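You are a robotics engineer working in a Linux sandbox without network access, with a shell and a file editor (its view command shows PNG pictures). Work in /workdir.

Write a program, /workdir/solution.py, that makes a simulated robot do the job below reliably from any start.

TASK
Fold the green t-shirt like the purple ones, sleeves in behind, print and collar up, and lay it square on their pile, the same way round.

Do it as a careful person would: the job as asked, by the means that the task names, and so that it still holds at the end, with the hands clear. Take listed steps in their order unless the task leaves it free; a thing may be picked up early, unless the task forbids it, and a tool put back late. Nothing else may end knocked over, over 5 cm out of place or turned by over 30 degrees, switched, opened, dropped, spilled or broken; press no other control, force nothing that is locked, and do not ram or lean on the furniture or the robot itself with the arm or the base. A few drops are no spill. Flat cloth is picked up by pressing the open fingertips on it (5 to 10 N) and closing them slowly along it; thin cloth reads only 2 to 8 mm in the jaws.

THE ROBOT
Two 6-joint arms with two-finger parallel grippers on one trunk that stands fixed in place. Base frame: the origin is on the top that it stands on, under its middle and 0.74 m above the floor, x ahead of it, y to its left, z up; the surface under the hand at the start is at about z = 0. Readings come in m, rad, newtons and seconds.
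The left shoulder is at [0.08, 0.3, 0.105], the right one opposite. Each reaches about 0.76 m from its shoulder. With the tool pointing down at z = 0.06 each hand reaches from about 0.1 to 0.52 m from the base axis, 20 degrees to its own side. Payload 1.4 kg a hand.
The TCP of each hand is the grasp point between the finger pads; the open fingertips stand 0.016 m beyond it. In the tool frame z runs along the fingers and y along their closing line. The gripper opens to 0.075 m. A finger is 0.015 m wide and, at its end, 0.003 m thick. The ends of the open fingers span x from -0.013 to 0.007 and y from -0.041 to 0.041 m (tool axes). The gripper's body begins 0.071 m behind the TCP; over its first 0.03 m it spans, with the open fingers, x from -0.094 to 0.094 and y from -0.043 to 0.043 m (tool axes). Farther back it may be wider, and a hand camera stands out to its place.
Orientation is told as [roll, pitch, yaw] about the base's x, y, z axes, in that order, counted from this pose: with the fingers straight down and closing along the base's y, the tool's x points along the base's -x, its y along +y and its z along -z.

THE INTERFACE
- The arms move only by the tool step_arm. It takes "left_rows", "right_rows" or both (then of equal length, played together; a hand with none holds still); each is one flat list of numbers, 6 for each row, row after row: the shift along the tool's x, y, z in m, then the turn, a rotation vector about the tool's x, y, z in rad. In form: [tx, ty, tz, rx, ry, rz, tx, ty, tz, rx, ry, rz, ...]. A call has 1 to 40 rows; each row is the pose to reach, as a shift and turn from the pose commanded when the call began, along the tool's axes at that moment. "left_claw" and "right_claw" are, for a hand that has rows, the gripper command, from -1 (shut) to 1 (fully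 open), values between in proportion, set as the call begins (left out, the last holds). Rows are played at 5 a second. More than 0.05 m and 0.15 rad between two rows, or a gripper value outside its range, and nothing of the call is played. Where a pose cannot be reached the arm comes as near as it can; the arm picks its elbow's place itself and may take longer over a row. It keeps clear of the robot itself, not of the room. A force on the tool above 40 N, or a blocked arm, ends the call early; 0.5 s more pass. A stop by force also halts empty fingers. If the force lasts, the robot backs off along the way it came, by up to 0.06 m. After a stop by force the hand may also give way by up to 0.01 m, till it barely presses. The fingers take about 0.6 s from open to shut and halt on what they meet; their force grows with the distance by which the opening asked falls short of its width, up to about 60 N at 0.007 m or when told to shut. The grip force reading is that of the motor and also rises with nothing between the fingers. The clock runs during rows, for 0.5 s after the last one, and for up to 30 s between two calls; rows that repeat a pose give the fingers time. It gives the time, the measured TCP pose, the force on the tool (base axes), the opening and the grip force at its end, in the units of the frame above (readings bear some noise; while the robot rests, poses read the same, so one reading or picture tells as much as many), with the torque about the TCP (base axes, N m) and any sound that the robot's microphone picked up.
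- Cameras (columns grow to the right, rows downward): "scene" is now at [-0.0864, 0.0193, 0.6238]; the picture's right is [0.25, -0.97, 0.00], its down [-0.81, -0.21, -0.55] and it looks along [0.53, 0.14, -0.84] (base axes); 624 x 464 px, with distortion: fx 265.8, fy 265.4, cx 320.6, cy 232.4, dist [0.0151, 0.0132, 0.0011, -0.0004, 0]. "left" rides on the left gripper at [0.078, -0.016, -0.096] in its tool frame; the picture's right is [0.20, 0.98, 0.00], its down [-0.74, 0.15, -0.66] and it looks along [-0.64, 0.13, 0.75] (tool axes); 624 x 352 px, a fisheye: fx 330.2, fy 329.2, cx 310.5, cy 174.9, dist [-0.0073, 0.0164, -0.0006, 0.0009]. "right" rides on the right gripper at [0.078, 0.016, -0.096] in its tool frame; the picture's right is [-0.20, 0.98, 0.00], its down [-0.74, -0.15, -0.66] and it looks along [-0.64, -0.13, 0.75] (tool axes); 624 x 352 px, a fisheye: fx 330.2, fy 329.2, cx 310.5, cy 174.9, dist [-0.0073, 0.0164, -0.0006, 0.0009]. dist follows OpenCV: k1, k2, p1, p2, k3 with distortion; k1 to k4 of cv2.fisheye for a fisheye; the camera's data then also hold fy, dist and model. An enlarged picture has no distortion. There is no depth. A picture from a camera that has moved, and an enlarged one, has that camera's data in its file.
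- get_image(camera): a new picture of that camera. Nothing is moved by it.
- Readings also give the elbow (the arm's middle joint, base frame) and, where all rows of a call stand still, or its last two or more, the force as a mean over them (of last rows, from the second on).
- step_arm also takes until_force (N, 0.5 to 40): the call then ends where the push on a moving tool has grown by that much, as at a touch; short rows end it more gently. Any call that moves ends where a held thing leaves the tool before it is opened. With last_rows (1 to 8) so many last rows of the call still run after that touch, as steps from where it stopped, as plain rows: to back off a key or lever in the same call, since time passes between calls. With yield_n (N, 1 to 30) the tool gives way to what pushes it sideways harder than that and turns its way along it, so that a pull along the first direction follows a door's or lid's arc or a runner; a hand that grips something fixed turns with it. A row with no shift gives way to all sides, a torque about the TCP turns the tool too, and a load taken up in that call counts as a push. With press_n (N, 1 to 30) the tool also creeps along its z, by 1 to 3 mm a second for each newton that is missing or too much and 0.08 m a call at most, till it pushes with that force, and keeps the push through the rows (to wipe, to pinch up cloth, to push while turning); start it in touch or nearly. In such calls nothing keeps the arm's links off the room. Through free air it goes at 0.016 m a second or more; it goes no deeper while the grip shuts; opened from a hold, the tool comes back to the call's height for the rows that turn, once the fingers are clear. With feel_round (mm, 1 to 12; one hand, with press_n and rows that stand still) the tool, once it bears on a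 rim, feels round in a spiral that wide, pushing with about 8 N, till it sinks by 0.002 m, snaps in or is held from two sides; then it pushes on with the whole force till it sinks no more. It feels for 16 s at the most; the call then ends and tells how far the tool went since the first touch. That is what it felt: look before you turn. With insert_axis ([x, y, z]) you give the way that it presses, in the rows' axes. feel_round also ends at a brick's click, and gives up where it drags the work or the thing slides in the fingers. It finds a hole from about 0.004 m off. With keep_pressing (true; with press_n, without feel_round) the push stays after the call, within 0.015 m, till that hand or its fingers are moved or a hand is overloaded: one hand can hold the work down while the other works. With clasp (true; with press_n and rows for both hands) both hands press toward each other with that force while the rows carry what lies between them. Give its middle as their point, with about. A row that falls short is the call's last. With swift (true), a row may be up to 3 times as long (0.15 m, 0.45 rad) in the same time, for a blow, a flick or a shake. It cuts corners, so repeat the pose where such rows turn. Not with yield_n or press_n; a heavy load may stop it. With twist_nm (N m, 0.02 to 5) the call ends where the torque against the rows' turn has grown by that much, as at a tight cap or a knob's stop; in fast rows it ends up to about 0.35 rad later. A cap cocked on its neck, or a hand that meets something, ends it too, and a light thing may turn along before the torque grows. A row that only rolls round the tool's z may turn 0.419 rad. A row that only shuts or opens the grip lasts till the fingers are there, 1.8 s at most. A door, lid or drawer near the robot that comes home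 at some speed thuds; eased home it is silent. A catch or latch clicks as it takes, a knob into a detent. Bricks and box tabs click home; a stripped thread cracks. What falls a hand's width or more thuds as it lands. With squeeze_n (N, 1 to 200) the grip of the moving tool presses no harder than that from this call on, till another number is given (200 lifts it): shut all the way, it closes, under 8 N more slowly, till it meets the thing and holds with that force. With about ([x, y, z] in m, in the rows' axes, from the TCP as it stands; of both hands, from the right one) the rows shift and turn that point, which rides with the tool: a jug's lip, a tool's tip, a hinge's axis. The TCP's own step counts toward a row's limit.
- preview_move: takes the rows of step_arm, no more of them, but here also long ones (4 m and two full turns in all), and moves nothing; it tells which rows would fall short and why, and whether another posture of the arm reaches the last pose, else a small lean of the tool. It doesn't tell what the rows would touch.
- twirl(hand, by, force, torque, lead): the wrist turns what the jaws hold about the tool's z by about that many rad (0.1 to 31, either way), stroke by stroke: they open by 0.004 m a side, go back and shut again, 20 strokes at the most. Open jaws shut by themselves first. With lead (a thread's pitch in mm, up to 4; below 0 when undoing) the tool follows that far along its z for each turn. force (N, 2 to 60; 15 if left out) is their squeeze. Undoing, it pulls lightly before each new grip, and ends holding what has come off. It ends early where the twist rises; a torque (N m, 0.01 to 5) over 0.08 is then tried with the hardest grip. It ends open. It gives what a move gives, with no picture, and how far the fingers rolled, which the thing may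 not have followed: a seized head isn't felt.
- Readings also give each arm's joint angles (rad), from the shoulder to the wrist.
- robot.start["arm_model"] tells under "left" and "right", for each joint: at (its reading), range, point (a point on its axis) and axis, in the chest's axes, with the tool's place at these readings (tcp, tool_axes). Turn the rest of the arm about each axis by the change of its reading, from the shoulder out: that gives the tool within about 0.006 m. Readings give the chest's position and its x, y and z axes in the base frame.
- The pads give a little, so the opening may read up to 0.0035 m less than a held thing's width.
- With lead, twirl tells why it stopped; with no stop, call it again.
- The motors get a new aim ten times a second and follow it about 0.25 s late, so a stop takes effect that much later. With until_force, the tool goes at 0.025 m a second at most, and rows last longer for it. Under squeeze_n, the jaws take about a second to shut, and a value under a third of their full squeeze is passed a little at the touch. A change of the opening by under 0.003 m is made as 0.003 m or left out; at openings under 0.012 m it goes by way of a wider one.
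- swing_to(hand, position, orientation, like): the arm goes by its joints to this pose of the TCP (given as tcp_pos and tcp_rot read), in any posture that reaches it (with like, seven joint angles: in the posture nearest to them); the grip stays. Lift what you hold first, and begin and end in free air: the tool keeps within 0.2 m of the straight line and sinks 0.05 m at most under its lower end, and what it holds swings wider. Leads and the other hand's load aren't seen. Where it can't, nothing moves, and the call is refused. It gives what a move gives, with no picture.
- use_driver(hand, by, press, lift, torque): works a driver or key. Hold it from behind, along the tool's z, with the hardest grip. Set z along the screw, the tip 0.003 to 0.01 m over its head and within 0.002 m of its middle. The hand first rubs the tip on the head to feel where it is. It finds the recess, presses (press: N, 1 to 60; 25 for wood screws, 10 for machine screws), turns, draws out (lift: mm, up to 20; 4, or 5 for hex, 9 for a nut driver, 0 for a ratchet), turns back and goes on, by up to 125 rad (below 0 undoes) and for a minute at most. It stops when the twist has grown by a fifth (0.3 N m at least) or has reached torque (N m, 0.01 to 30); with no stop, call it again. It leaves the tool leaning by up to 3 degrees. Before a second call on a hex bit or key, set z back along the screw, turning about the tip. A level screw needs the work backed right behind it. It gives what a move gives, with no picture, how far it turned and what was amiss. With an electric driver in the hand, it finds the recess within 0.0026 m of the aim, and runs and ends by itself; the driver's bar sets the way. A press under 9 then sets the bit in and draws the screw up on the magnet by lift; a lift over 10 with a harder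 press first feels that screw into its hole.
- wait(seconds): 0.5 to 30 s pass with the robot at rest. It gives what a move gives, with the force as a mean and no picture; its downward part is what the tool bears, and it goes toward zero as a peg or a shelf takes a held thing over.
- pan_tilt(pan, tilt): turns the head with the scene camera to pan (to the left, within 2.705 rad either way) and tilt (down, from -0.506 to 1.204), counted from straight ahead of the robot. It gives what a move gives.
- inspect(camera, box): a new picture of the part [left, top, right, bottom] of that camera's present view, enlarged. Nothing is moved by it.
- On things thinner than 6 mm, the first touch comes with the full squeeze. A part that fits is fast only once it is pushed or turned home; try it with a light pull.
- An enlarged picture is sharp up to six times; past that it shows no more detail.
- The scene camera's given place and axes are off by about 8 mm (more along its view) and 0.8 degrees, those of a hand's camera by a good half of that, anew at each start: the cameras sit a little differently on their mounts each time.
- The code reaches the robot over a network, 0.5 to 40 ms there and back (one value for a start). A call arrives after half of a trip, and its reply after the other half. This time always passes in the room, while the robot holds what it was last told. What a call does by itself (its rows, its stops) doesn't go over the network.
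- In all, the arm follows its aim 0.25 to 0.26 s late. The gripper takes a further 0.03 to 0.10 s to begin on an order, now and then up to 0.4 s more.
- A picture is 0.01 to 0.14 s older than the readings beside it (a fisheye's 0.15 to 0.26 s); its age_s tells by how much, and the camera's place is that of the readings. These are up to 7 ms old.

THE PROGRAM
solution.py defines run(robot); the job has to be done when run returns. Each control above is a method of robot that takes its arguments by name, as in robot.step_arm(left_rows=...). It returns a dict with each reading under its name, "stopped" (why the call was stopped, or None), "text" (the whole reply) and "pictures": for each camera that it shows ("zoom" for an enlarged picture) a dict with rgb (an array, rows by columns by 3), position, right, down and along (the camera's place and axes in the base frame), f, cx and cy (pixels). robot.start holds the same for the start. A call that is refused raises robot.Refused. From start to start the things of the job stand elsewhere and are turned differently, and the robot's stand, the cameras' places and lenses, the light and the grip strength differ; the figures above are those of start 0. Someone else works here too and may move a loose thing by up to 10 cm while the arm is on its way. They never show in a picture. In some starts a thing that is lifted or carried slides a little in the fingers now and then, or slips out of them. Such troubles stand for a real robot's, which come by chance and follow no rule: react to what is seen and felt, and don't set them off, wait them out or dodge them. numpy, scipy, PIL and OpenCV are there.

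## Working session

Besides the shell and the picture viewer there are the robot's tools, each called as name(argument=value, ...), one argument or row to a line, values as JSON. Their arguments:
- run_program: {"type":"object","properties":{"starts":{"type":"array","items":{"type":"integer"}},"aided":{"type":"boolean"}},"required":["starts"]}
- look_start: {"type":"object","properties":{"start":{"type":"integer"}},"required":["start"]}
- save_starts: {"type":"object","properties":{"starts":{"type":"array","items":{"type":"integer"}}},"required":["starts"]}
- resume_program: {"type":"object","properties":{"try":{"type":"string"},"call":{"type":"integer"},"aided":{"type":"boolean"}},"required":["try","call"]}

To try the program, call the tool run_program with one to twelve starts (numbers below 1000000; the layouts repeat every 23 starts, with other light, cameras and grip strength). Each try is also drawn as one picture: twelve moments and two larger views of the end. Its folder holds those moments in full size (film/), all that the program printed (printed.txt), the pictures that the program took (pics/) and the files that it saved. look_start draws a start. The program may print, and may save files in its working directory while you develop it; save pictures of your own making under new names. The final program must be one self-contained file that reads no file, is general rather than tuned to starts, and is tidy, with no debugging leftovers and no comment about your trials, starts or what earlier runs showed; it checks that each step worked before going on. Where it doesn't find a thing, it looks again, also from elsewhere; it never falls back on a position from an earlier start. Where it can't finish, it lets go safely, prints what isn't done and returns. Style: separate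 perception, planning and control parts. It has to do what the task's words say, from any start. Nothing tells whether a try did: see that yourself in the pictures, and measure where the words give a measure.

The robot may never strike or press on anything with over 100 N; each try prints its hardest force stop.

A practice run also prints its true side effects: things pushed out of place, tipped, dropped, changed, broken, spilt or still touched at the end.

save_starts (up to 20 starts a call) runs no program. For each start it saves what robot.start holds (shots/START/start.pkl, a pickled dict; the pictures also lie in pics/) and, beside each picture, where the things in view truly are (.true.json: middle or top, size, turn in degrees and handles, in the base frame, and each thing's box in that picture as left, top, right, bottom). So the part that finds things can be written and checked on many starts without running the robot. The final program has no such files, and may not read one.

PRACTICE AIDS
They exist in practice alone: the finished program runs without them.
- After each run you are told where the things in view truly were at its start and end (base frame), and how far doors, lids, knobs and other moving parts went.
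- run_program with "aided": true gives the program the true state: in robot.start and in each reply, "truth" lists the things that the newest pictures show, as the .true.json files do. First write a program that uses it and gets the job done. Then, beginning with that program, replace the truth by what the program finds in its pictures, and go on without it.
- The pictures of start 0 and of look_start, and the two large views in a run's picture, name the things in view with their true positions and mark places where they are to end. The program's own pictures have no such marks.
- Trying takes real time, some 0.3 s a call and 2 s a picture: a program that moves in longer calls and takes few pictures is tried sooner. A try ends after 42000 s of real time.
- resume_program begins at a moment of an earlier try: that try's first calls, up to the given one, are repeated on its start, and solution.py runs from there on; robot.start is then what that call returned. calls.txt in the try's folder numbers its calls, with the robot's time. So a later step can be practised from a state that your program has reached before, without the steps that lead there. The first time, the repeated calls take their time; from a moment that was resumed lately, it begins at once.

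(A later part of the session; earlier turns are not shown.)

```bash
cd /workdir/dev/src; cat 1_geometry* 2_perception*
```

```text
"""Fold the green t-shirt like the purple ones and lay it square on their pile.

The shirt lies face down. Its sleeves and sides are folded in, its collar half is peeled over onto its hem half,
the packet is turned on the table to face like the pile, and both hands lift it by its open end and drape it there.
"""
import math
import re
from contextlib import suppress
from functools import partial

import cv2
import numpy as np
from scipy.optimize import least_squares
from scipy.spatial import cKDTree
from scipy.spatial.transform import Rotation
LOG = open("log.txt", "w", buffering=1)  #D
def log(*a): print(*a, file=LOG)  #D
def mm(x): return np.round(np.asarray(x) * 1000).astype(int).tolist()  #D

# ---------------------------------------------------------------------------------------------------- geometry

SIDES = ("left", "right")
SIGN = {"left": 1, "right": -1}
RIGHT_ANGLE = math.pi / 2
UP = np.array([0.0, 0.0, 1.0])
DOWN = np.diag([-1.0, 1.0, -1.0])  # the tool's axes with the fingers straight down
TIP = np.array([-0.003, 0.0, 0.016])  # the fingertips in the tool frame
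rad = math.radians


class Trouble(Exception):
    """A move or a look went wrong; the step may be tried again."""


class NotDone(Exception):
    """A step can't be finished."""


def unit(angle):
    return np.array([math.cos(angle), math.sin(angle), 0.0])


def azimuth(vector):
    return math.atan2(vector[1], vector[0])


def wrap(angle):
    return (angle + math.pi) % (2 * math.pi) - math.pi


def rot(vector):
    return cv2.Rodrigues(np.asarray(vector, float))[0]


def rotvec(R):
    return Rotation.from_matrix(R).as_rotvec()


def pose(point, yaw, tilt=0.0, toward=0.0):
    """A hand's pose: the fingertips' place, the yaw, and how far the fingers lean toward x and y."""
    return np.r_[point, yaw, tilt * unit(toward)[:2]]


def shifted(p, by):
    return np.r_[p[:3] + by, p[3:]]


def tool_axes(p):
    return rot([p[5], -p[4], 0]) @ rot(p[3] * UP) @ DOWN


def to_pose(point, R, near_yaw):
    p = pose(point, near_yaw, math.acos(np.clip(-R[2, 2], -1, 1)), azimuth(R[:, 2]))
    p[3] -= azimuth(tool_axes(p).T @ R[:, 0])
    return p


def tip_drop(R, gap):
    """How far the lowest corner of the fingertips lies below their middle."""
    return np.abs(R[2, :2]) @ [0.01, gap / 2]


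class Frame:
    """A place on the table: u runs away from the collar, v to the left of that."""

    def __init__(self, origin, yaw):
        self.o, self.yaw = np.r_[origin[:2], 0.0], yaw
        self.u, self.v = unit(yaw), unit(yaw + RIGHT_ANGLE)

    def at(self, u, v, z=0.0):
        return self.o + u * self.u + v * self.v + z * UP

    def moved(self, u, v):
        return Frame(self.at(u, v), self.yaw)

    def local(self, points):
        d = np.asarray(points, float)[..., :2] - self.o[:2]
        return np.stack([d @ self.u[:2], d @ self.v[:2]], -1)


class Chain:
    """The kinematics of one arm, up to the fingertips."""
    LEAST_ELBOW = 0.5

    def __init__(self, model, chest):
        self.live = [i for i, a in enumerate(model["axis"]) if np.linalg.norm(a) > 0.5]
        self.at, self.range, self.axis, self.point = (
            np.array([model[key][i] for i in self.live], float) for key in ("at", "range", "axis", "point"))
        self.axis /= np.linalg.norm(self.axis, axis=1)[:, None]
        self.point += chest
        self.tool = Rotation.from_matrix(np.array(model["tool_axes"]).T).as_matrix()
        self.tip = np.array(model["tcp"]) + chest + self.tool @ TIP

    def forward(self, q):
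        """The fingertips' place, the tool's axes, and how each joint shifts and turns them."""
        R, t = np.eye(3), np.zeros(3)
        axes, points = [], []
        for a, p, d in zip(self.axis, self.point, q - self.at):
            axes.append(R @ a)
            points.append(R @ p + t)
            turn = rot(a * d)
            t = t + R @ (p - turn @ p)
            R = R @ turn
        tip = R @ self.tip + t
        return tip, R @ self.tool, np.cross(axes, tip - np.array(points)), np.array(axes)

    def tcp(self, q):
        p, R = self.forward(q)[:2]
        return p - R @ TIP, R

    def bearing(self, point):
        return azimuth(point[:3] - self.point[0])

    def radius(self, point):
        return np.linalg.norm(point[:2] - self.point[0, :2])

    def rough_yaw(self, q):
        return q[[0, 5]] @ self.axis[[0, 5], 2]

    def nearest(self, goal, q=None):
        """Joint angles for a pose, its place before its turn, and the distance and angle by which they miss it."""
        if q is None:
            q = self.at.copy()
            q[[0, 5]] = np.diff([0, self.bearing(goal), goal[3]]) * self.axis[[0, 5], 2]
        lo, hi = self.range[:, 0] + 0.06, self.range[:, 1] - 0.06
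        lo[2] = self.LEAST_ELBOW
        q, wanted = np.clip(q, lo, hi), tool_axes(goal)
        for _ in range(60):
            p, R, shifts, turns = self.forward(q)
            off, turned = goal[:3] - p, rotvec(wanted @ R.T)
            J = np.vstack([shifts.T, 0.02 * turns.T])
            while True:
                dq = np.linalg.solve(J.T @ J + 2e-5 * np.eye(6), J.T @ np.r_[off, 0.02 * turned])
                stuck = ((q <= lo) & (dq < 0)) | ((q >= hi) & (dq > 0))
                if not stuck.any():
                    break
                J[:, stuck] = 0
            step = np.abs(dq).max()
            if step < 3e-4:
                break
            q = np.clip(q + dq * min(1, 0.3 / step), lo, hi)
        return q, np.linalg.norm(off), np.linalg.norm(turned)


# -------------------------------------------------------------------------------------------------- perception

# Half the outline of the flat shirt as (u, v), from the middle of its neck round to the hem's corner.
HALF_SHIRT = np.array([(0.0, 0.0), (-0.003, 0.03), (-0.016, 0.057), (-0.004, 0.075), (0.031, 0.165), (0.099, 0.279),
                       (0.112, 0.281), (0.204, 0.223), (0.188, 0.1825), (0.484, 0.1825)])
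SHIRT_LENGTH, SHIRT_HALF = HALF_SHIRT[-1]
SLEEVE_END = HALF_SHIRT[:, 1].max()
PRINT_TO_NECK = 0.155
FOLD_LINE = 0.104  # from the shirt's middle to where a side is folded over
CLOTH = 0.003  # the height of flat cloth
PILE_TOP = 0.042


def project(pic, points):
    d = points - np.asarray(pic["position"])
    depth = np.maximum(d @ pic["along"], 1e-3)
    x, y = d @ pic["right"] / depth, d @ pic["down"] / depth
    if pic.get("model") == "fisheye":
        r = np.hypot(x, y) + 1e-9
        t = np.arctan(r)
        s = t * (1 + sum(k * t ** (2 * i + 2) for i, k in enumerate(pic["dist"]))) / r
        x, y = x * s, y * s
    elif pic.get("dist") is not None:
        k1, k2, p1, p2, k3 = pic["dist"]
        r2 = np.minimum(x * x + y * y, 4.0)
        s = 1 + k1 * r2 + k2 * r2 ** 2 + k3 * r2 ** 3
        x, y = x * s + 2 * p1 * x * y + p2 * (r2 + 2 * x * x), y * s + p1 * (r2 + 2 * y * y) + 2 * p2 * x * y
    return np.stack([pic["cx"] + pic["f"] * x, pic["cy"] + pic.get("fy", pic["f"]) * y], -1)


def morph(mask, operation, size):
    return cv2.morphologyEx(mask.astype(np.uint8), operation, np.ones((size, size), np.uint8)) > 0


def sample(pic, points):
    """The colours that a picture shows at a grid of points, and masks of the green and the purple ones."""
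    px = project(pic, points).astype(np.float32)
    rgb = cv2.GaussianBlur(np.asarray(pic["rgb"], np.float32), (0, 0), 0.7)
    rgb = cv2.remap(rgb, px[..., 0], px[..., 1], cv2.INTER_LINEAR)
    r, g, b = np.moveaxis(rgb, -1, 0) / (rgb.sum(axis=2) + 15)
    return rgb, {"green": morph((g - r > 0.07) & (g - b > 0.03), cv2.MORPH_OPEN, 3),
                 "purple": morph((b - g > 0.075) & (r - g > 0.01), cv2.MORPH_OPEN, 3)}


def largest(mask):
    """The contour of a mask's largest piece."""
    found = cv2.findContours(mask.astype(np.uint8), cv2.RETR_EXTERNAL, cv2.CHAIN_APPROX_NONE)[0]
    contour = max(found, key=cv2.contourArea, default=[])
    if len(contour) < 40:
        raise Trouble("the cloth is not in view")
    return contour


class TopView:
    """A picture laid out on a level plane, as seen from above."""

    def __init__(self, pic, area, z=CLOTH, cell=0.0015):
        self.cell = cell
        self.xy = np.stack(np.meshgrid(*(np.arange(*ends, cell) for ends in area), indexing="ij"), -1)
        self.rgb, self.masks = sample(pic, np.dstack([self.xy, np.full(self.xy.shape[:2], z)]))
        self.green = self.xy[self.masks["green"]]

    def outline(self, mask):
        columns, rows = largest(mask)[:, 0].T
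        return self.xy[rows, columns]

    def garment(self, colour):
        """Masks of the largest piece of a colour together with its print, and of the print alone."""
        mask = self.masks[colour]
        hull = cv2.fillConvexPoly(np.zeros(mask.shape, np.uint8), cv2.convexHull(largest(mask)), 1) > 0
        pale = self.rgb.min(axis=2)
        ground = np.median(pale[mask & hull])
        white = hull & (pale > ground + max(45, 0.55 * (np.percentile(pale[hull], 99) - ground)))
        white = morph(white & ~mask, cv2.MORPH_OPEN, 5)
        return hull & (mask | morph(white, cv2.MORPH_DILATE, 49)), white

    def tip(self, around, toward, radius=0.06):
        """The point, a little inside the green cloth near a place, that lies farthest toward an azimuth."""
        depth = cv2.distanceTransform(self.masks["green"].astype(np.uint8), cv2.DIST_L2, 5) * self.cell
        points = self.xy[(depth > 0.004) & (np.linalg.norm(self.xy - around[:2], axis=2) < radius)]
        if len(points) > 50:
            reach = points @ unit(toward)[:2]
            tip = points[reach > reach.max() - 0.002].mean(axis=0)
            if np.linalg.norm(tip - around[:2]) < radius - 0.005:
                return np.r_[tip, 0.0]
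        raise Trouble("the cloth's corner doesn't show")

    def corner(self, around, yaw, sign):
        """Where the left (sign 1) or right (-1) side of green cloth that runs along an azimuth meets its near end."""
        cloth = Shape(self.green, Frame(around, yaw))
        side = cloth.side(0.035, sign)
        return cloth.at(-cloth.end(sign * (side - 0.014), -1), sign * side)


class Shape(Frame):
    """An outline together with the frame in which it is measured."""

    def __init__(self, outline, frame):
        super().__init__(frame.o, frame.yaw)
        self.outline, self.uv = outline, frame.local(outline)

    def side(self, u, sign):
        """How far the outline reaches to the left (sign 1) or right (-1) at u."""
        return self.reach(sign * self.uv[:, 1], self.uv[:, 0] - u)

    def end(self, v, sign):
        """How far the outline reaches along u (sign 1) or against it (-1) at v."""
        return self.reach(sign * self.uv[:, 0], self.uv[:, 1] - v)

    def middle(self, u):
        return (self.side(u, 1) - self.side(u, -1)) / 2

    @staticmethod
    def reach(along, across):
        near = np.abs(across) < 0.005
        if not near.any():
            raise Trouble("the shirt has not the shape that it should have")
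        return along[near].max()


class Box(Shape):
    """A folded shirt: the rectangle that fits it, with u toward the end that its print lies nearest to."""

    def __init__(self, outline, logo):
        centre, size, angle = cv2.minAreaRect((outline * 1000).astype(np.float32))
        quarters = round((azimuth(logo * 1000 - centre) - rad(angle)) / RIGHT_ANGLE)
        guess = np.r_[np.r_[centre, np.roll(size, quarters)] / 1000, rad(angle) + quarters * RIGHT_ANGLE]

        def beyond(x):
            return (np.abs(Frame(x, x[4]).local(outline)) - x[2:4] / 2).max(axis=1)

        x = least_squares(beyond, guess, loss="soft_l1", f_scale=0.003).x
        super().__init__(outline, Frame(x, wrap(x[4])))
        self.length, self.width = self.size = x[2:4]
        self.sticks_out, self.logo = beyond(x).max(), self.local(logo)

    def corners(self):
        return np.array([self.at(*self.size * (a, b) / 2) for a in (-1, 1) for b in (-1, 1)])


def shirt_outline(folded=(), step=0.002):
    """Points along the flat shirt's outline, with the sleeves of some sides folded in."""
    tucked = np.vstack([HALF_SHIRT[:4], (0.008, FOLD_LINE), (0.25, FOLD_LINE + 0.01), HALF_SHIRT[-1]])
    left, right = (tucked if s in folded else HALF_SHIRT for s in SIDES)
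    polygon = np.vstack([left, right[:0:-1] * [1, -1]])
    return np.vstack([np.linspace(a, b, max(1, int(np.linalg.norm(b - a) / step)), endpoint=False)
                      for a, b in zip(polygon, np.roll(polygon, -1, 0))])


def fit_shirt(outline, folded=()):
    """The flat shirt's frame and scale, and the share of an outline's points that fit them."""
    tree = cKDTree(shirt_outline(folded))
    model, seen = tree.data @ [1, 1j], outline[::2] @ [1, 1j]
    fits = []
    for yaw in np.arange(8) * math.pi / 4:
        a = np.exp(1j * yaw)
        b = seen.mean() - a * model.mean()
        for k in range(60):
            local = (seen - b) / a
            dist, index = tree.query(np.c_[local.real, local.imag])
            w = 1 / (1 + (dist / max(0.004, 0.05 * 0.85 ** k)) ** 2) ** 2
            m0, s0 = np.average(model[index], weights=w), np.average(seen, weights=w)
            a = np.sum(w * (seen - s0) * np.conj(model[index] - m0)) / np.sum(w * abs(model[index] - m0) ** 2)
            if k < 20 or folded:
                a /= abs(a)
            b = s0 - a * m0
        fits.append((Frame(np.array([b.real, b.imag]), float(np.angle(a))), abs(a), np.mean(dist < 0.006)))
    return max(fits, key=lambda fit: fit[2])


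def fit_strip(outline, rough):
    """The shirt with its sleeves folded in: its frame starts at the neck and runs midway between its sides."""
    shape = Shape(outline, rough)
    us = np.arange(0.035, SHIRT_LENGTH / 2, 0.02) - shape.end(0, -1)
    slope, offset = np.polyfit(us, [shape.middle(u) for u in us], 1)
    axis = Frame(rough.at(0, offset), rough.yaw + math.atan(slope))
    u, v = axis.local(outline).T
    peak_u, peak_v = HALF_SHIRT[2]
    peaks = [u[np.abs(v - sign * peak_v) < 0.03].min() for sign in (1, -1)]
    return Shape(outline, axis.moved(np.mean(peaks) - peak_u, 0))


class HeadCamera:
    """The scene camera, with the error of its mount worked out from the shirt's shape and what the hands find."""
    TABLE = ((-0.05, 0.8), (-0.85, 0.85))
    MOUNT_SPREAD = np.array([0.008, 0.008, 0.012, 0.012, 0.012, 0.012])

    def __init__(self, robot, pan):
        self.robot = robot
        robot.pan_tilt(pan=pan, tilt=1.0)
        self.whole = robot.get_image(camera="scene")["pictures"]["scene"]
        self.centre = np.asarray(self.whole["position"], float)
        self.error, self.shirt_rays, self.touches = np.zeros(6), None, []
        view = TopView(self.whole, self.TABLE, cell=0.003)
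        cloth = np.vstack([view.outline(mask) for mask in view.masks.values()])
        self.area = np.c_[cloth.min(axis=0) - 0.1, cloth.max(axis=0) + 0.1]

    def picture(self):
        """An enlarged picture of the work area, with the camera's data corrected."""
        px = project(self.whole, np.array([[x, y, 0] for x in self.area[0] for y in self.area[1]]))
        px = np.clip(px, 0, np.array(self.whole["rgb"].shape[1::-1]) - 1)
        reply = self.robot.inspect(camera="scene", box=[int(v) for v in np.r_[px.min(axis=0), px.max(axis=0)]])
        looked(reply)  #D
        pic = reply["pictures"]["zoom"]
        axes = {k: rot(self.error[3:]) @ pic[k] for k in ("right", "down", "along")}
        return dict(pic, position=pic["position"] + self.error[:3], **axes)

    def view(self, z=CLOTH):
        return TopView(self.picture(), self.area, z)

    def footprint(self, colour, low, high):
        """The outline of a garment whose sides stand between two heights, and the middle of its print, if it shows."""
        pic = self.picture()
        lower, upper = (TopView(pic, self.area, z) for z in (low, high))
        mask, white = upper.garment(colour)
        logo = np.median(upper.xy[white], axis=0) if white.sum() * upper.cell ** 2 > 0.0008 else None
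        return lower.outline(lower.garment(colour)[0] & mask), logo

    def box(self, colour, low, high):
        outline, logo = self.footprint(colour, low, high)
        if logo is None:
            raise Trouble(f"the {colour} shirt's print doesn't show")
        box = Box(outline, logo)
        log("BOX", colour, mm(box.o[:2]), "yaw %.1f" % math.degrees(box.yaw), mm(box.size), "out", mm(box.sticks_out), "logo", mm(box.logo))  #D
        return box

    def slant(self, frame, top):
        """How far cloth that hangs across a frame's origin strays to the left, as a share of its drop."""
        vs, zs = np.arange(-0.17, 0.17, 0.002), np.arange(0.0, top, 0.002)
        green = sample(self.picture(), frame.o + np.outer(vs, frame.v) + np.outer(zs, UP)[:, None])[1]["green"]
        columns, rows = largest(green)[:, 0].T
        sheet = Shape(np.c_[top - zs[rows], vs[columns]], Frame(np.zeros(2), 0.0))
        drops = sheet.end(0, 1) - np.array([0.03, 0.045, 0.06])
        log("HANG", mm([sheet.end(v, 1) for v in (0.07, 0, -0.07)]), [(mm(sheet.side(d, 1)), mm(sheet.side(d, -1))) for d in drops[[0, 2]]])  #D
        return np.mean([sheet.middle(drop) / drop for drop in drops])

    def rays(self, points):
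        points = np.atleast_2d(points)[:, :2]
        return (np.c_[points, np.full(len(points), CLOTH)] - self.centre - self.error[:3]) @ rot(self.error[3:])

    def land(self, rays, error):
        centre, rays = self.centre + error[:3], rays @ rot(error[3:]).T
        return (centre + rays * ((CLOTH - centre[2]) / rays[:, 2:]))[:, :2]

    def learn_shirt(self, outline, frame, scale):
        tree, points = cKDTree(shirt_outline(step=0.0003)), outline[::8]
        self.shirt_rays = self.rays(points[tree.query(frame.local(points) / scale)[0] < 0.008]), frame, tree
        self.refit()

    def learn_point(self, seen, found, spread):
        self.touches.append((self.rays(seen), found[:2], spread))
        self.refit()

    def refit(self):
        rays, frame, tree = self.shirt_rays

        def misfit(x):
            shape = tree.query(Frame(x[6:], x[8]).local(self.land(rays, x[:6])))[0] / 0.005
            touches = [(self.land(ray, x[:6])[0] - point) / spread for ray, point, spread in self.touches]
            return np.concatenate([x[:6] / self.MOUNT_SPREAD, shape] + touches)

        x = least_squares(misfit, np.r_[np.zeros(6), frame.o[:2], frame.yaw], max_nfev=30).x
        self.error = x[:6]
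        log("EYE", self.error.round(5).tolist())  #D


class HandCamera:
    """A hand's camera, with the error of its mount worked out from where it shows the fingertips."""

    def __init__(self, robot, arm):
        self.robot, self.arm, self.offset = robot, arm, np.zeros(3)

    def picture(self):
        pic = self.robot.get_image(camera=self.arm.side)["pictures"][self.arm.side]
        log("WRIST", where(), self.arm.side)  #D
        return dict(pic, position=pic["position"] + self.arm.R @ self.offset)

    def view(self, height):
        """The cloth round the fingertips, on the plane at a height above them."""
        arm = self.arm
        area = np.c_[arm.pos[:2] - 0.09, arm.pos[:2] + 0.09]
        return TopView(self.picture(), area, arm.pos[2] - tip_drop(arm.R, arm.gap) + height, cell=0.001)

    def fingers(self):
        """A picture, and where the fingertips truly are."""
        tips = np.array([[0.01, sign * (self.arm.gap / 2 + 0.0015), 0.0] for sign in (-1, 1)])
        return self.picture(), self.arm.pos + tips @ self.arm.R.T

    def learn_mount(self, shots):
        """Find the fingertips as what is darker in one of two pictures with different openings."""
        light = [cv2.GaussianBlur(np.log(np.sum(pic["rgb"], axis=2) + 20.0), (0, 0), 1.0) for pic, _ in shots]
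        change = light[1] - light[0] - np.median(light[1] - light[0])
        offsets = []
        for (pic, tips), darker in zip(shots, (change, -change)):
            for tip, expected in zip(tips, project(pic, tips)):
                x, y = expected.astype(int) - (36, 40)
                patch = darker[y:y + 90, x:x + 72]
                with suppress(Trouble):
                    finger = largest(patch > max(0.15, 0.45 * np.percentile(patch, 97)))[:, 0]
                    top = finger[:, 1].min()
                    found = x + finger[finger[:, 1] <= top + 3, 0].mean(), y + top
                    dx, dy = (expected - found) * np.linalg.norm(tip - pic["position"]) / pic["f"]
                    offsets.append(self.arm.R.T @ (dx * np.asarray(pic["right"]) + dy * np.asarray(pic["down"])))
        log("MOUNT", self.arm.side, mm(offsets))  #D
        if len(offsets) >= 3:
            self.offset = self.offset + np.median(offsets, axis=0)
```

```bash
cd /workdir/dev/src; cat 3_planning* 4_control*
```

```text
# ---------------------------------------------------------------------------------------------------- planning

PARK = {"left": pose([0.30, 0.50, 0.16], 0.7, 0.25, 0.7), "right": pose([0.33, -0.38, 0.12], -0.25, 0.2, -0.25)}
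HAND = np.array([(x, sign * y, z) for x, y, z in ((0.094, 0.03, -0.09), (0, 0.043, -0.071), (-0.094, 0.043, -0.071))
                 for sign in (1, -1)]) - TIP  # the corners of the hand's body, from the fingertips


class Grasp:
    """A pinch at a corner: the inner finger presses on the cloth, and the outer one sweeps the edge up against it.

    find(view, near) gives the corner's place; the inner finger stands inset from that, and the outer one a span
    farther toward the azimuth out.
    """

    def __init__(self, find, corner, inset, out, span, thickness):
        self.find, self.corner, self.inset = find, corner, inset
        self.out, self.span, self.thickness = out, span, thickness
        self.direction, self.turn = unit(out), np.zeros(3)

    def at(self, height=0.0):
        """The hand's pose with its lowest fingertip at a height."""
        p = np.r_[self.corner + self.inset + self.direction * self.span / 2, self.turn]
        return shifted(p, (height + tip_drop(tool_axes(p), self.span)) * UP)

    def miss(self, point):
        """How far a point is off the grasp; across the closing line that matters less."""
        return np.linalg.norm(Frame(self.at(), azimuth(self.direction)).local(point) * [1.0, 0.45])


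def hand_clearance(p, pile):
    points = p[:3] + HAND @ tool_axes(p).T
    over_pile = np.all(np.abs(pile.local(points)) < pile.size / 2 + 0.022, axis=1)
    return (points[:, 2] - np.where(over_pile, PILE_TOP + CLOTH, 0.0)).min()


def orient(arm, grasp, near_yaw, near_tilt, pile, margin=0.02):
    """Give a grasp the turn of the hand, nearest to a wished one, with which the arm gets there."""
    chain, outward = arm.chain, unit(arm.chain.bearing(grasp.corner))
    square = near_yaw + wrap(2 * (grasp.out + RIGHT_ANGLE - near_yaw)) / 2
    options = [(skew, tilt) for skew in np.arange(-4, 5) * 0.13 for tilt in np.arange(-0.64, 0.8, 0.08)]
    for skew, tilt in sorted(options, key=lambda o: 2 * abs(o[0]) + abs(o[1] - near_tilt)):
        yaw, grasp.direction = square + skew, unit(grasp.out + skew)
        outer_finger_lower = rot(0.06 * np.cross(UP, grasp.direction))
        grasp.turn = to_pose(grasp.corner, outer_finger_lower @ tool_axes(pose(grasp.corner, yaw, tilt, yaw)), yaw)[3:]
        if hand_clearance(grasp.at(), pile) < 0.008:
            continue
        q, _, turned = chain.nearest(shifted(grasp.at(), 0.008 * outward))
        if turned > 0.02 or q[2] < chain.LEAST_ELBOW + 0.1:
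            continue
        way = [chain.nearest(shifted(grasp.at(h), -margin * outward), q)[0] for h in (0.07, 0.03, 0.0)]
        if arm.reaches([*np.linspace(arm.sent, way[0], 4)[1:-1], *way, arm.pushing(way[-1], 6)]):
            log("orient", arm.side, mm(grasp.at()[:3]), "yaw %.0f skew %.2f tilt %.2f" % (math.degrees(yaw), skew, tilt))  #D
            return grasp
    raise Trouble(f"the {arm.side} hand doesn't reach the cloth")


def arch(start, end, height, soft=0.012):
    """Poses that carry an edge over a fold line and set it down straight."""
    t = np.linspace(0, math.pi, 2 * max(4, int(30 * np.linalg.norm((end - start)[:3]))) + 1)[1:]
    c, s = np.cos(t), np.abs(np.sin(t))
    pointed = (np.abs(c) ** 1.4 + s ** 1.4) ** (-1 / 1.4)
    over = np.outer((1 - pointed * c) / 2, (end - start)[:3] + soft * UP) + np.outer((height - soft / 2) * pointed * s, UP)
    points = np.vstack([start[:3] + over, np.linspace(end[:3] + soft * UP, end[:3], 4)])
    return list(np.c_[points, np.linspace(start[3:], end[3:], len(points) + 1)[1:]])


def turning(p, centre, to, angle):
    """Poses that turn a hand about an upright axis while that axis moves to another place."""
    n = max(1, math.ceil(abs(angle) / 0.11), math.ceil(np.linalg.norm(to - centre) / 0.01))
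    path = []
    for t in np.arange(1, n + 1) / n:
        R = rot(angle * t * UP)
        path.append(np.r_[centre + (to - centre) * t + R @ (p[:3] - centre), p[3] + angle * t, R[:2, :2] @ p[4:]])
    return path


def mirrored(frame, half, u, z, twist, tilt, inward):
    """Both hands across a frame, each the mirror image of the other: twisted and leaning toward the middle."""
    return {s: pose(frame.at(u, sign * half, z), frame.yaw - sign * twist, tilt, frame.yaw - sign * inward)
            for s, sign in SIGN.items()}


def pitched(frame, side, point, pitch, splay, twist=RIGHT_ANGLE):
    """A hand that closes along a frame's u, leans toward the other hand by splay and along u by pitch."""
    yaw = frame.yaw - SIGN[side] * twist
    return to_pose(point, rot(-pitch * frame.v) @ tool_axes(pose(point, yaw, splay, yaw)), yaw)


class Load:
    """The folded shirt as both hands hold it by its open end."""

    def __init__(self, right_chain, packet, u, v, half):
        self.right_chain, self.u, self.v, self.half = right_chain, u, v, half + V["taut"]
        self.length = packet.length / 2 - u
        self.slant = 0.0  # how much more cloth hangs from the right hand, as a share of the hands' distance

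    def hands(self, frame, u, z, left, right):
        """The hands' poses that hold it square across a frame, drawn back as far as the right arm's reach asks."""
        rise = np.clip((z - PILE_TOP - 0.02) / (self.length - 0.05), 0.0, 1.0)
        stagger = self.slant * self.half * (rise * UP - math.sqrt(1 - rise ** 2) * frame.u)
        for reach in np.arange(u, u - 0.1, -0.003):
            p = pitched(frame, "right", frame.at(reach, self.v - self.half, z) + stagger, *right)
            if self.right_chain.nearest(p)[1] < 0.0015:
                point = frame.at(min(u, reach + 0.03), self.v + self.half, z) - stagger
                return {"left": pitched(frame, "left", point, *left), "right": p}
        raise NotDone("the right hand doesn't reach the pile")


# ----------------------------------------------------------------------------------------------------- control

class Arm:
    """One arm's readings, and joint aims that allow for its soft and sticky joints."""
    PLAY = np.array([0.005, 0.022, 0.016, 0.019, 0.015, 0.012])  # the angles by which friction holds the joints back
    STIFFNESS = np.array([80.0, 80.0, 80.0, 10.0, 10.0, 10.0])

    def __init__(self, robot, side):
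        self.robot, self.side = robot, side
        self.chain = Chain(robot.start["arm_model"][side], np.array(robot.start["chest position"]))
        self.read(robot.start)
        self.sent = self.q

    def read(self, reply):
        self.q = np.array(reply[self.side + "_joint angles"])[self.chain.live]
        self.R = Rotation.from_euler("xyz", reply[self.side + "_tcp_rot"]).as_matrix() @ DOWN
        self.pos = np.array(reply[self.side + "_tcp_pos"]) + self.R @ TIP
        self.pose = to_pose(self.pos, self.R, self.chain.rough_yaw(self.q))
        self.gap, self.force = reply[self.side + "_finger_gap"], reply[self.side + "_ft_force"]

    def rows(self, aims):
        p0, R0 = self.chain.tcp(self.sent)
        return [float(v) for p, R in map(self.chain.tcp, aims) for v in np.r_[R0.T @ (p - p0), rotvec(R0.T @ R)]]

    def reaches(self, aims):
        return "fall short" not in self.robot.preview_move(**{self.side + "_rows": self.rows(aims)})["text"]

    def joints(self, path):
        qs = [self.q]
        for goal in path:
            qs.append(self.chain.nearest(goal, qs[-1])[0])
        return qs[1:]

    def pushing(self, q, force):
        """The joint aim that makes the fingertips push down with a force from a posture."""
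        give = self.chain.forward(q)[2] @ (-force * UP) / self.STIFFNESS
        return q + give + np.clip(3 * give, -self.PLAY, self.PLAY)

    def aims(self, wanted, push=0.0, hold=2):
        """Joint aims that lead the wanted angles by the joints' friction, and may end in a downward push."""
        lead = np.clip(self.sent - self.q, -self.PLAY, self.PLAY)
        aims = []
        for before, q in zip([self.q] + wanted, wanted):
            lead = np.clip(lead + 5 * (q - before), -self.PLAY, self.PLAY)
            aims.append(q + lead)
        if push:
            aims += [self.pushing(wanted[-1], push)] * hold
        return [np.clip(q, self.chain.range[:, 0] + 0.025, self.chain.range[:, 1] - 0.025) for q in aims]

    def swing(self, goal):
        """Go to a pose by the joints; after that the commanded pose is known again."""
        q = self.chain.nearest(goal)[0]
        p, R = self.chain.tcp(q)
        like = np.zeros(7)
        like[self.chain.live] = q
        reply = self.robot.swing_to(hand=self.side, position=p.tolist(), like=like.tolist(),
                                    orientation=Rotation.from_matrix(R @ DOWN).as_euler("xyz").tolist())
        self.read(reply)
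        self.sent = self.q if reply["stopped"] else q


class Rig:
    """Moves of one hand or of both in step."""
    ROW_TIME = 0.2
    WIDEST, EMPTY = 0.075, 0.0005  # openings
    TOUCH = 11.0  # the upward force beyond which a sinking hand has met the table

    def __init__(self, robot):
        self.robot = robot
        self.arms = {s: Arm(robot, s) for s in SIDES}

    def play(self, aims, gap=None, **options):
        """Send joint aims as rows, split where a step would be too long."""
        rows = {s: [self.arms[s].sent] for s in aims}
        for goals in zip(*aims.values()):
            parts = 1
            for s, q in zip(aims, goals):
                (p0, R0), (p1, R1) = map(self.arms[s].chain.tcp, (rows[s][-1], q))
                parts = max(parts, np.linalg.norm(p1 - p0) / 0.047, np.linalg.norm(rotvec(R0.T @ R1)) / 0.14)
            for s, q in zip(aims, goals):
                rows[s] += list(np.linspace(rows[s][-1], q, math.ceil(parts) + 1)[1:])
        for first in range(1, max(map(len, rows.values())), 40):
            for s, qs in rows.items():
                options[s + "_rows"] = self.arms[s].rows(qs[first:first + 40])
                if gap is not None:
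                    options[s + "_claw"] = 2 * min(gap / self.WIDEST, 1.0) - 1
            reply = self.robot.step_arm(**options)
            short = max(map(float, re.findall(r"short by ([0-9.]+) m", reply["text"])), default=0.0)
            failure = reply["stopped"] or (short > 0.006 and "a hand fell short of its place")
            for s, arm in self.arms.items():
                arm.read(reply)
                if s in rows:
                    arm.sent = arm.q if failure else rows[s][first:first + 40][-1]
            played(self, reply, aims)  #D
            if failure:
                raise Trouble(failure)

    def follow(self, paths, **options):
        self.play({s: self.arms[s].aims(self.arms[s].joints(path)) for s, path in paths.items()}, **options)

    def move(self, *keys, speed=0.22, **options):
        """Straight lines through keys, each of which gives a pose for the same hands."""
        paths = {s: [self.arms[s].pose] for s in keys[0]}
        for key in keys:
            change = np.array([key[s] - path[-1] for s, path in paths.items()])
            n = max(1, np.linalg.norm(change[:, :3], axis=1).max() / (speed * self.ROW_TIME),
                    np.linalg.norm(change[:, 3:], axis=1).max() / 0.13)
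            for s, path in paths.items():
                path += list(np.linspace(path[-1], key[s], math.ceil(n) + 1)[1:])
        self.follow({s: path[1:] for s, path in paths.items()}, **options)

    def raised(self, sides, height):
        return {s: shifted(self.arms[s].pose, height * UP) for s in sides}

    def park(self, sides=SIDES):
        self.move({s: PARK[s] for s in sides})

    def approach(self, poses, gap):
        self.move(*({s: shifted(p, height * UP) for s, p in poses.items()} for height in (0.085, 0.045)),
                  gap=gap, squeeze_n=200)

    def land(self, poses, force):
        """Lower the hands by steps until they touch, then press."""
        sides = list(poses)
        for height, speed in ((0.022, 0.07), (0.008, 0.028), (-0.001, 0.025)):
            self.move({s: shifted(poses[s], height * UP) for s in sides}, speed=speed)
            sides = [s for s in sides if self.arms[s].force[2] < self.TOUCH]
            if not sides:
                break
        self.play({s: self.arms[s].aims([self.arms[s].q], force) for s in poses})

    def shut(self, grasps, force, stages):
        """Close the pressing fingers while the hands move so that the inner fingers stay where they stand."""
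        begin = {s: self.arms[s].pos for s in grasps}
        for share in np.arange(1, stages + 1) / stages:
            aims = {}
            for s, g in grasps.items():
                point = begin[s] - g.direction * (share * g.span / 2 + 0.004 * (stages - 1))
                aims[s] = self.arms[s].aims(self.arms[s].joints([np.r_[point, g.turn]]), force, 4)[1:]
            self.play(aims, gap=(1 - share) * g.span, squeeze_n=60)
        log("PINCH", where(), [self.arms[s].gap for s in grasps], "moved", [mm((begin[s] - self.arms[s].pos) @ g.direction) for s, g in grasps.items()])  #D
        self.check_held(grasps)

    def check_held(self, sides):
        if any(self.arms[s].gap < self.EMPTY for s in sides):
            raise Trouble("the fingers are empty")

    def release(self, sweeps):
        """Open the fingers and sweep them out of the cloth before they rise."""
        def swept(share, height):
            return {s: shifted(self.arms[s].pose, share * way + height * UP) for s, way in sweeps.items()}

        self.move(swept(0.4, 0.0), gap=0.026, squeeze_n=200)
        self.move(swept(0.7, 0.003), swept(1.0, 0.03), swept(1.0, 0.08), speed=0.12)

    def slide(self, poses, centre, to, angle):
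        """Press the fingertips on the cloth, and turn and shift it on the table."""
        self.approach(poses, 0.02)
        self.land({s: shifted(p, 0.005 * UP) for s, p in poses.items()}, 3.0)
        self.follow({s: turning(shifted(p, (self.arms[s].pos[2] - 0.006) * UP), centre, to, angle)
                     for s, p in poses.items()})
        self.move(self.raised(poses, 0.07), speed=0.12)

    def withdraw(self):
        """After a failure: set down what is held, let go, and take the hands out of the way."""
        def set_down():
            held = {s: np.r_[a.pos[:2], min(a.pos[2], PILE_TOP + 0.02), a.pose[3:]]
                    for s, a in self.arms.items() if a.gap < 0.012}
            if held:
                self.move(held, speed=0.1)

        def let_go():
            self.play({s: [a.sent] * 2 for s, a in self.arms.items()}, gap=0.035, squeeze_n=200)

        def rise():
            self.move({s: np.r_[a.pos[:2], max(a.pos[2], 0.13), a.pose[3:]] for s, a in self.arms.items()}, speed=0.12)

        for action in (set_down, let_go, rise, *(partial(self.arms[s].swing, PARK[s]) for s in SIDES[::-1])):
            with suppress(Trouble, self.robot.Refused):
                action()
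```

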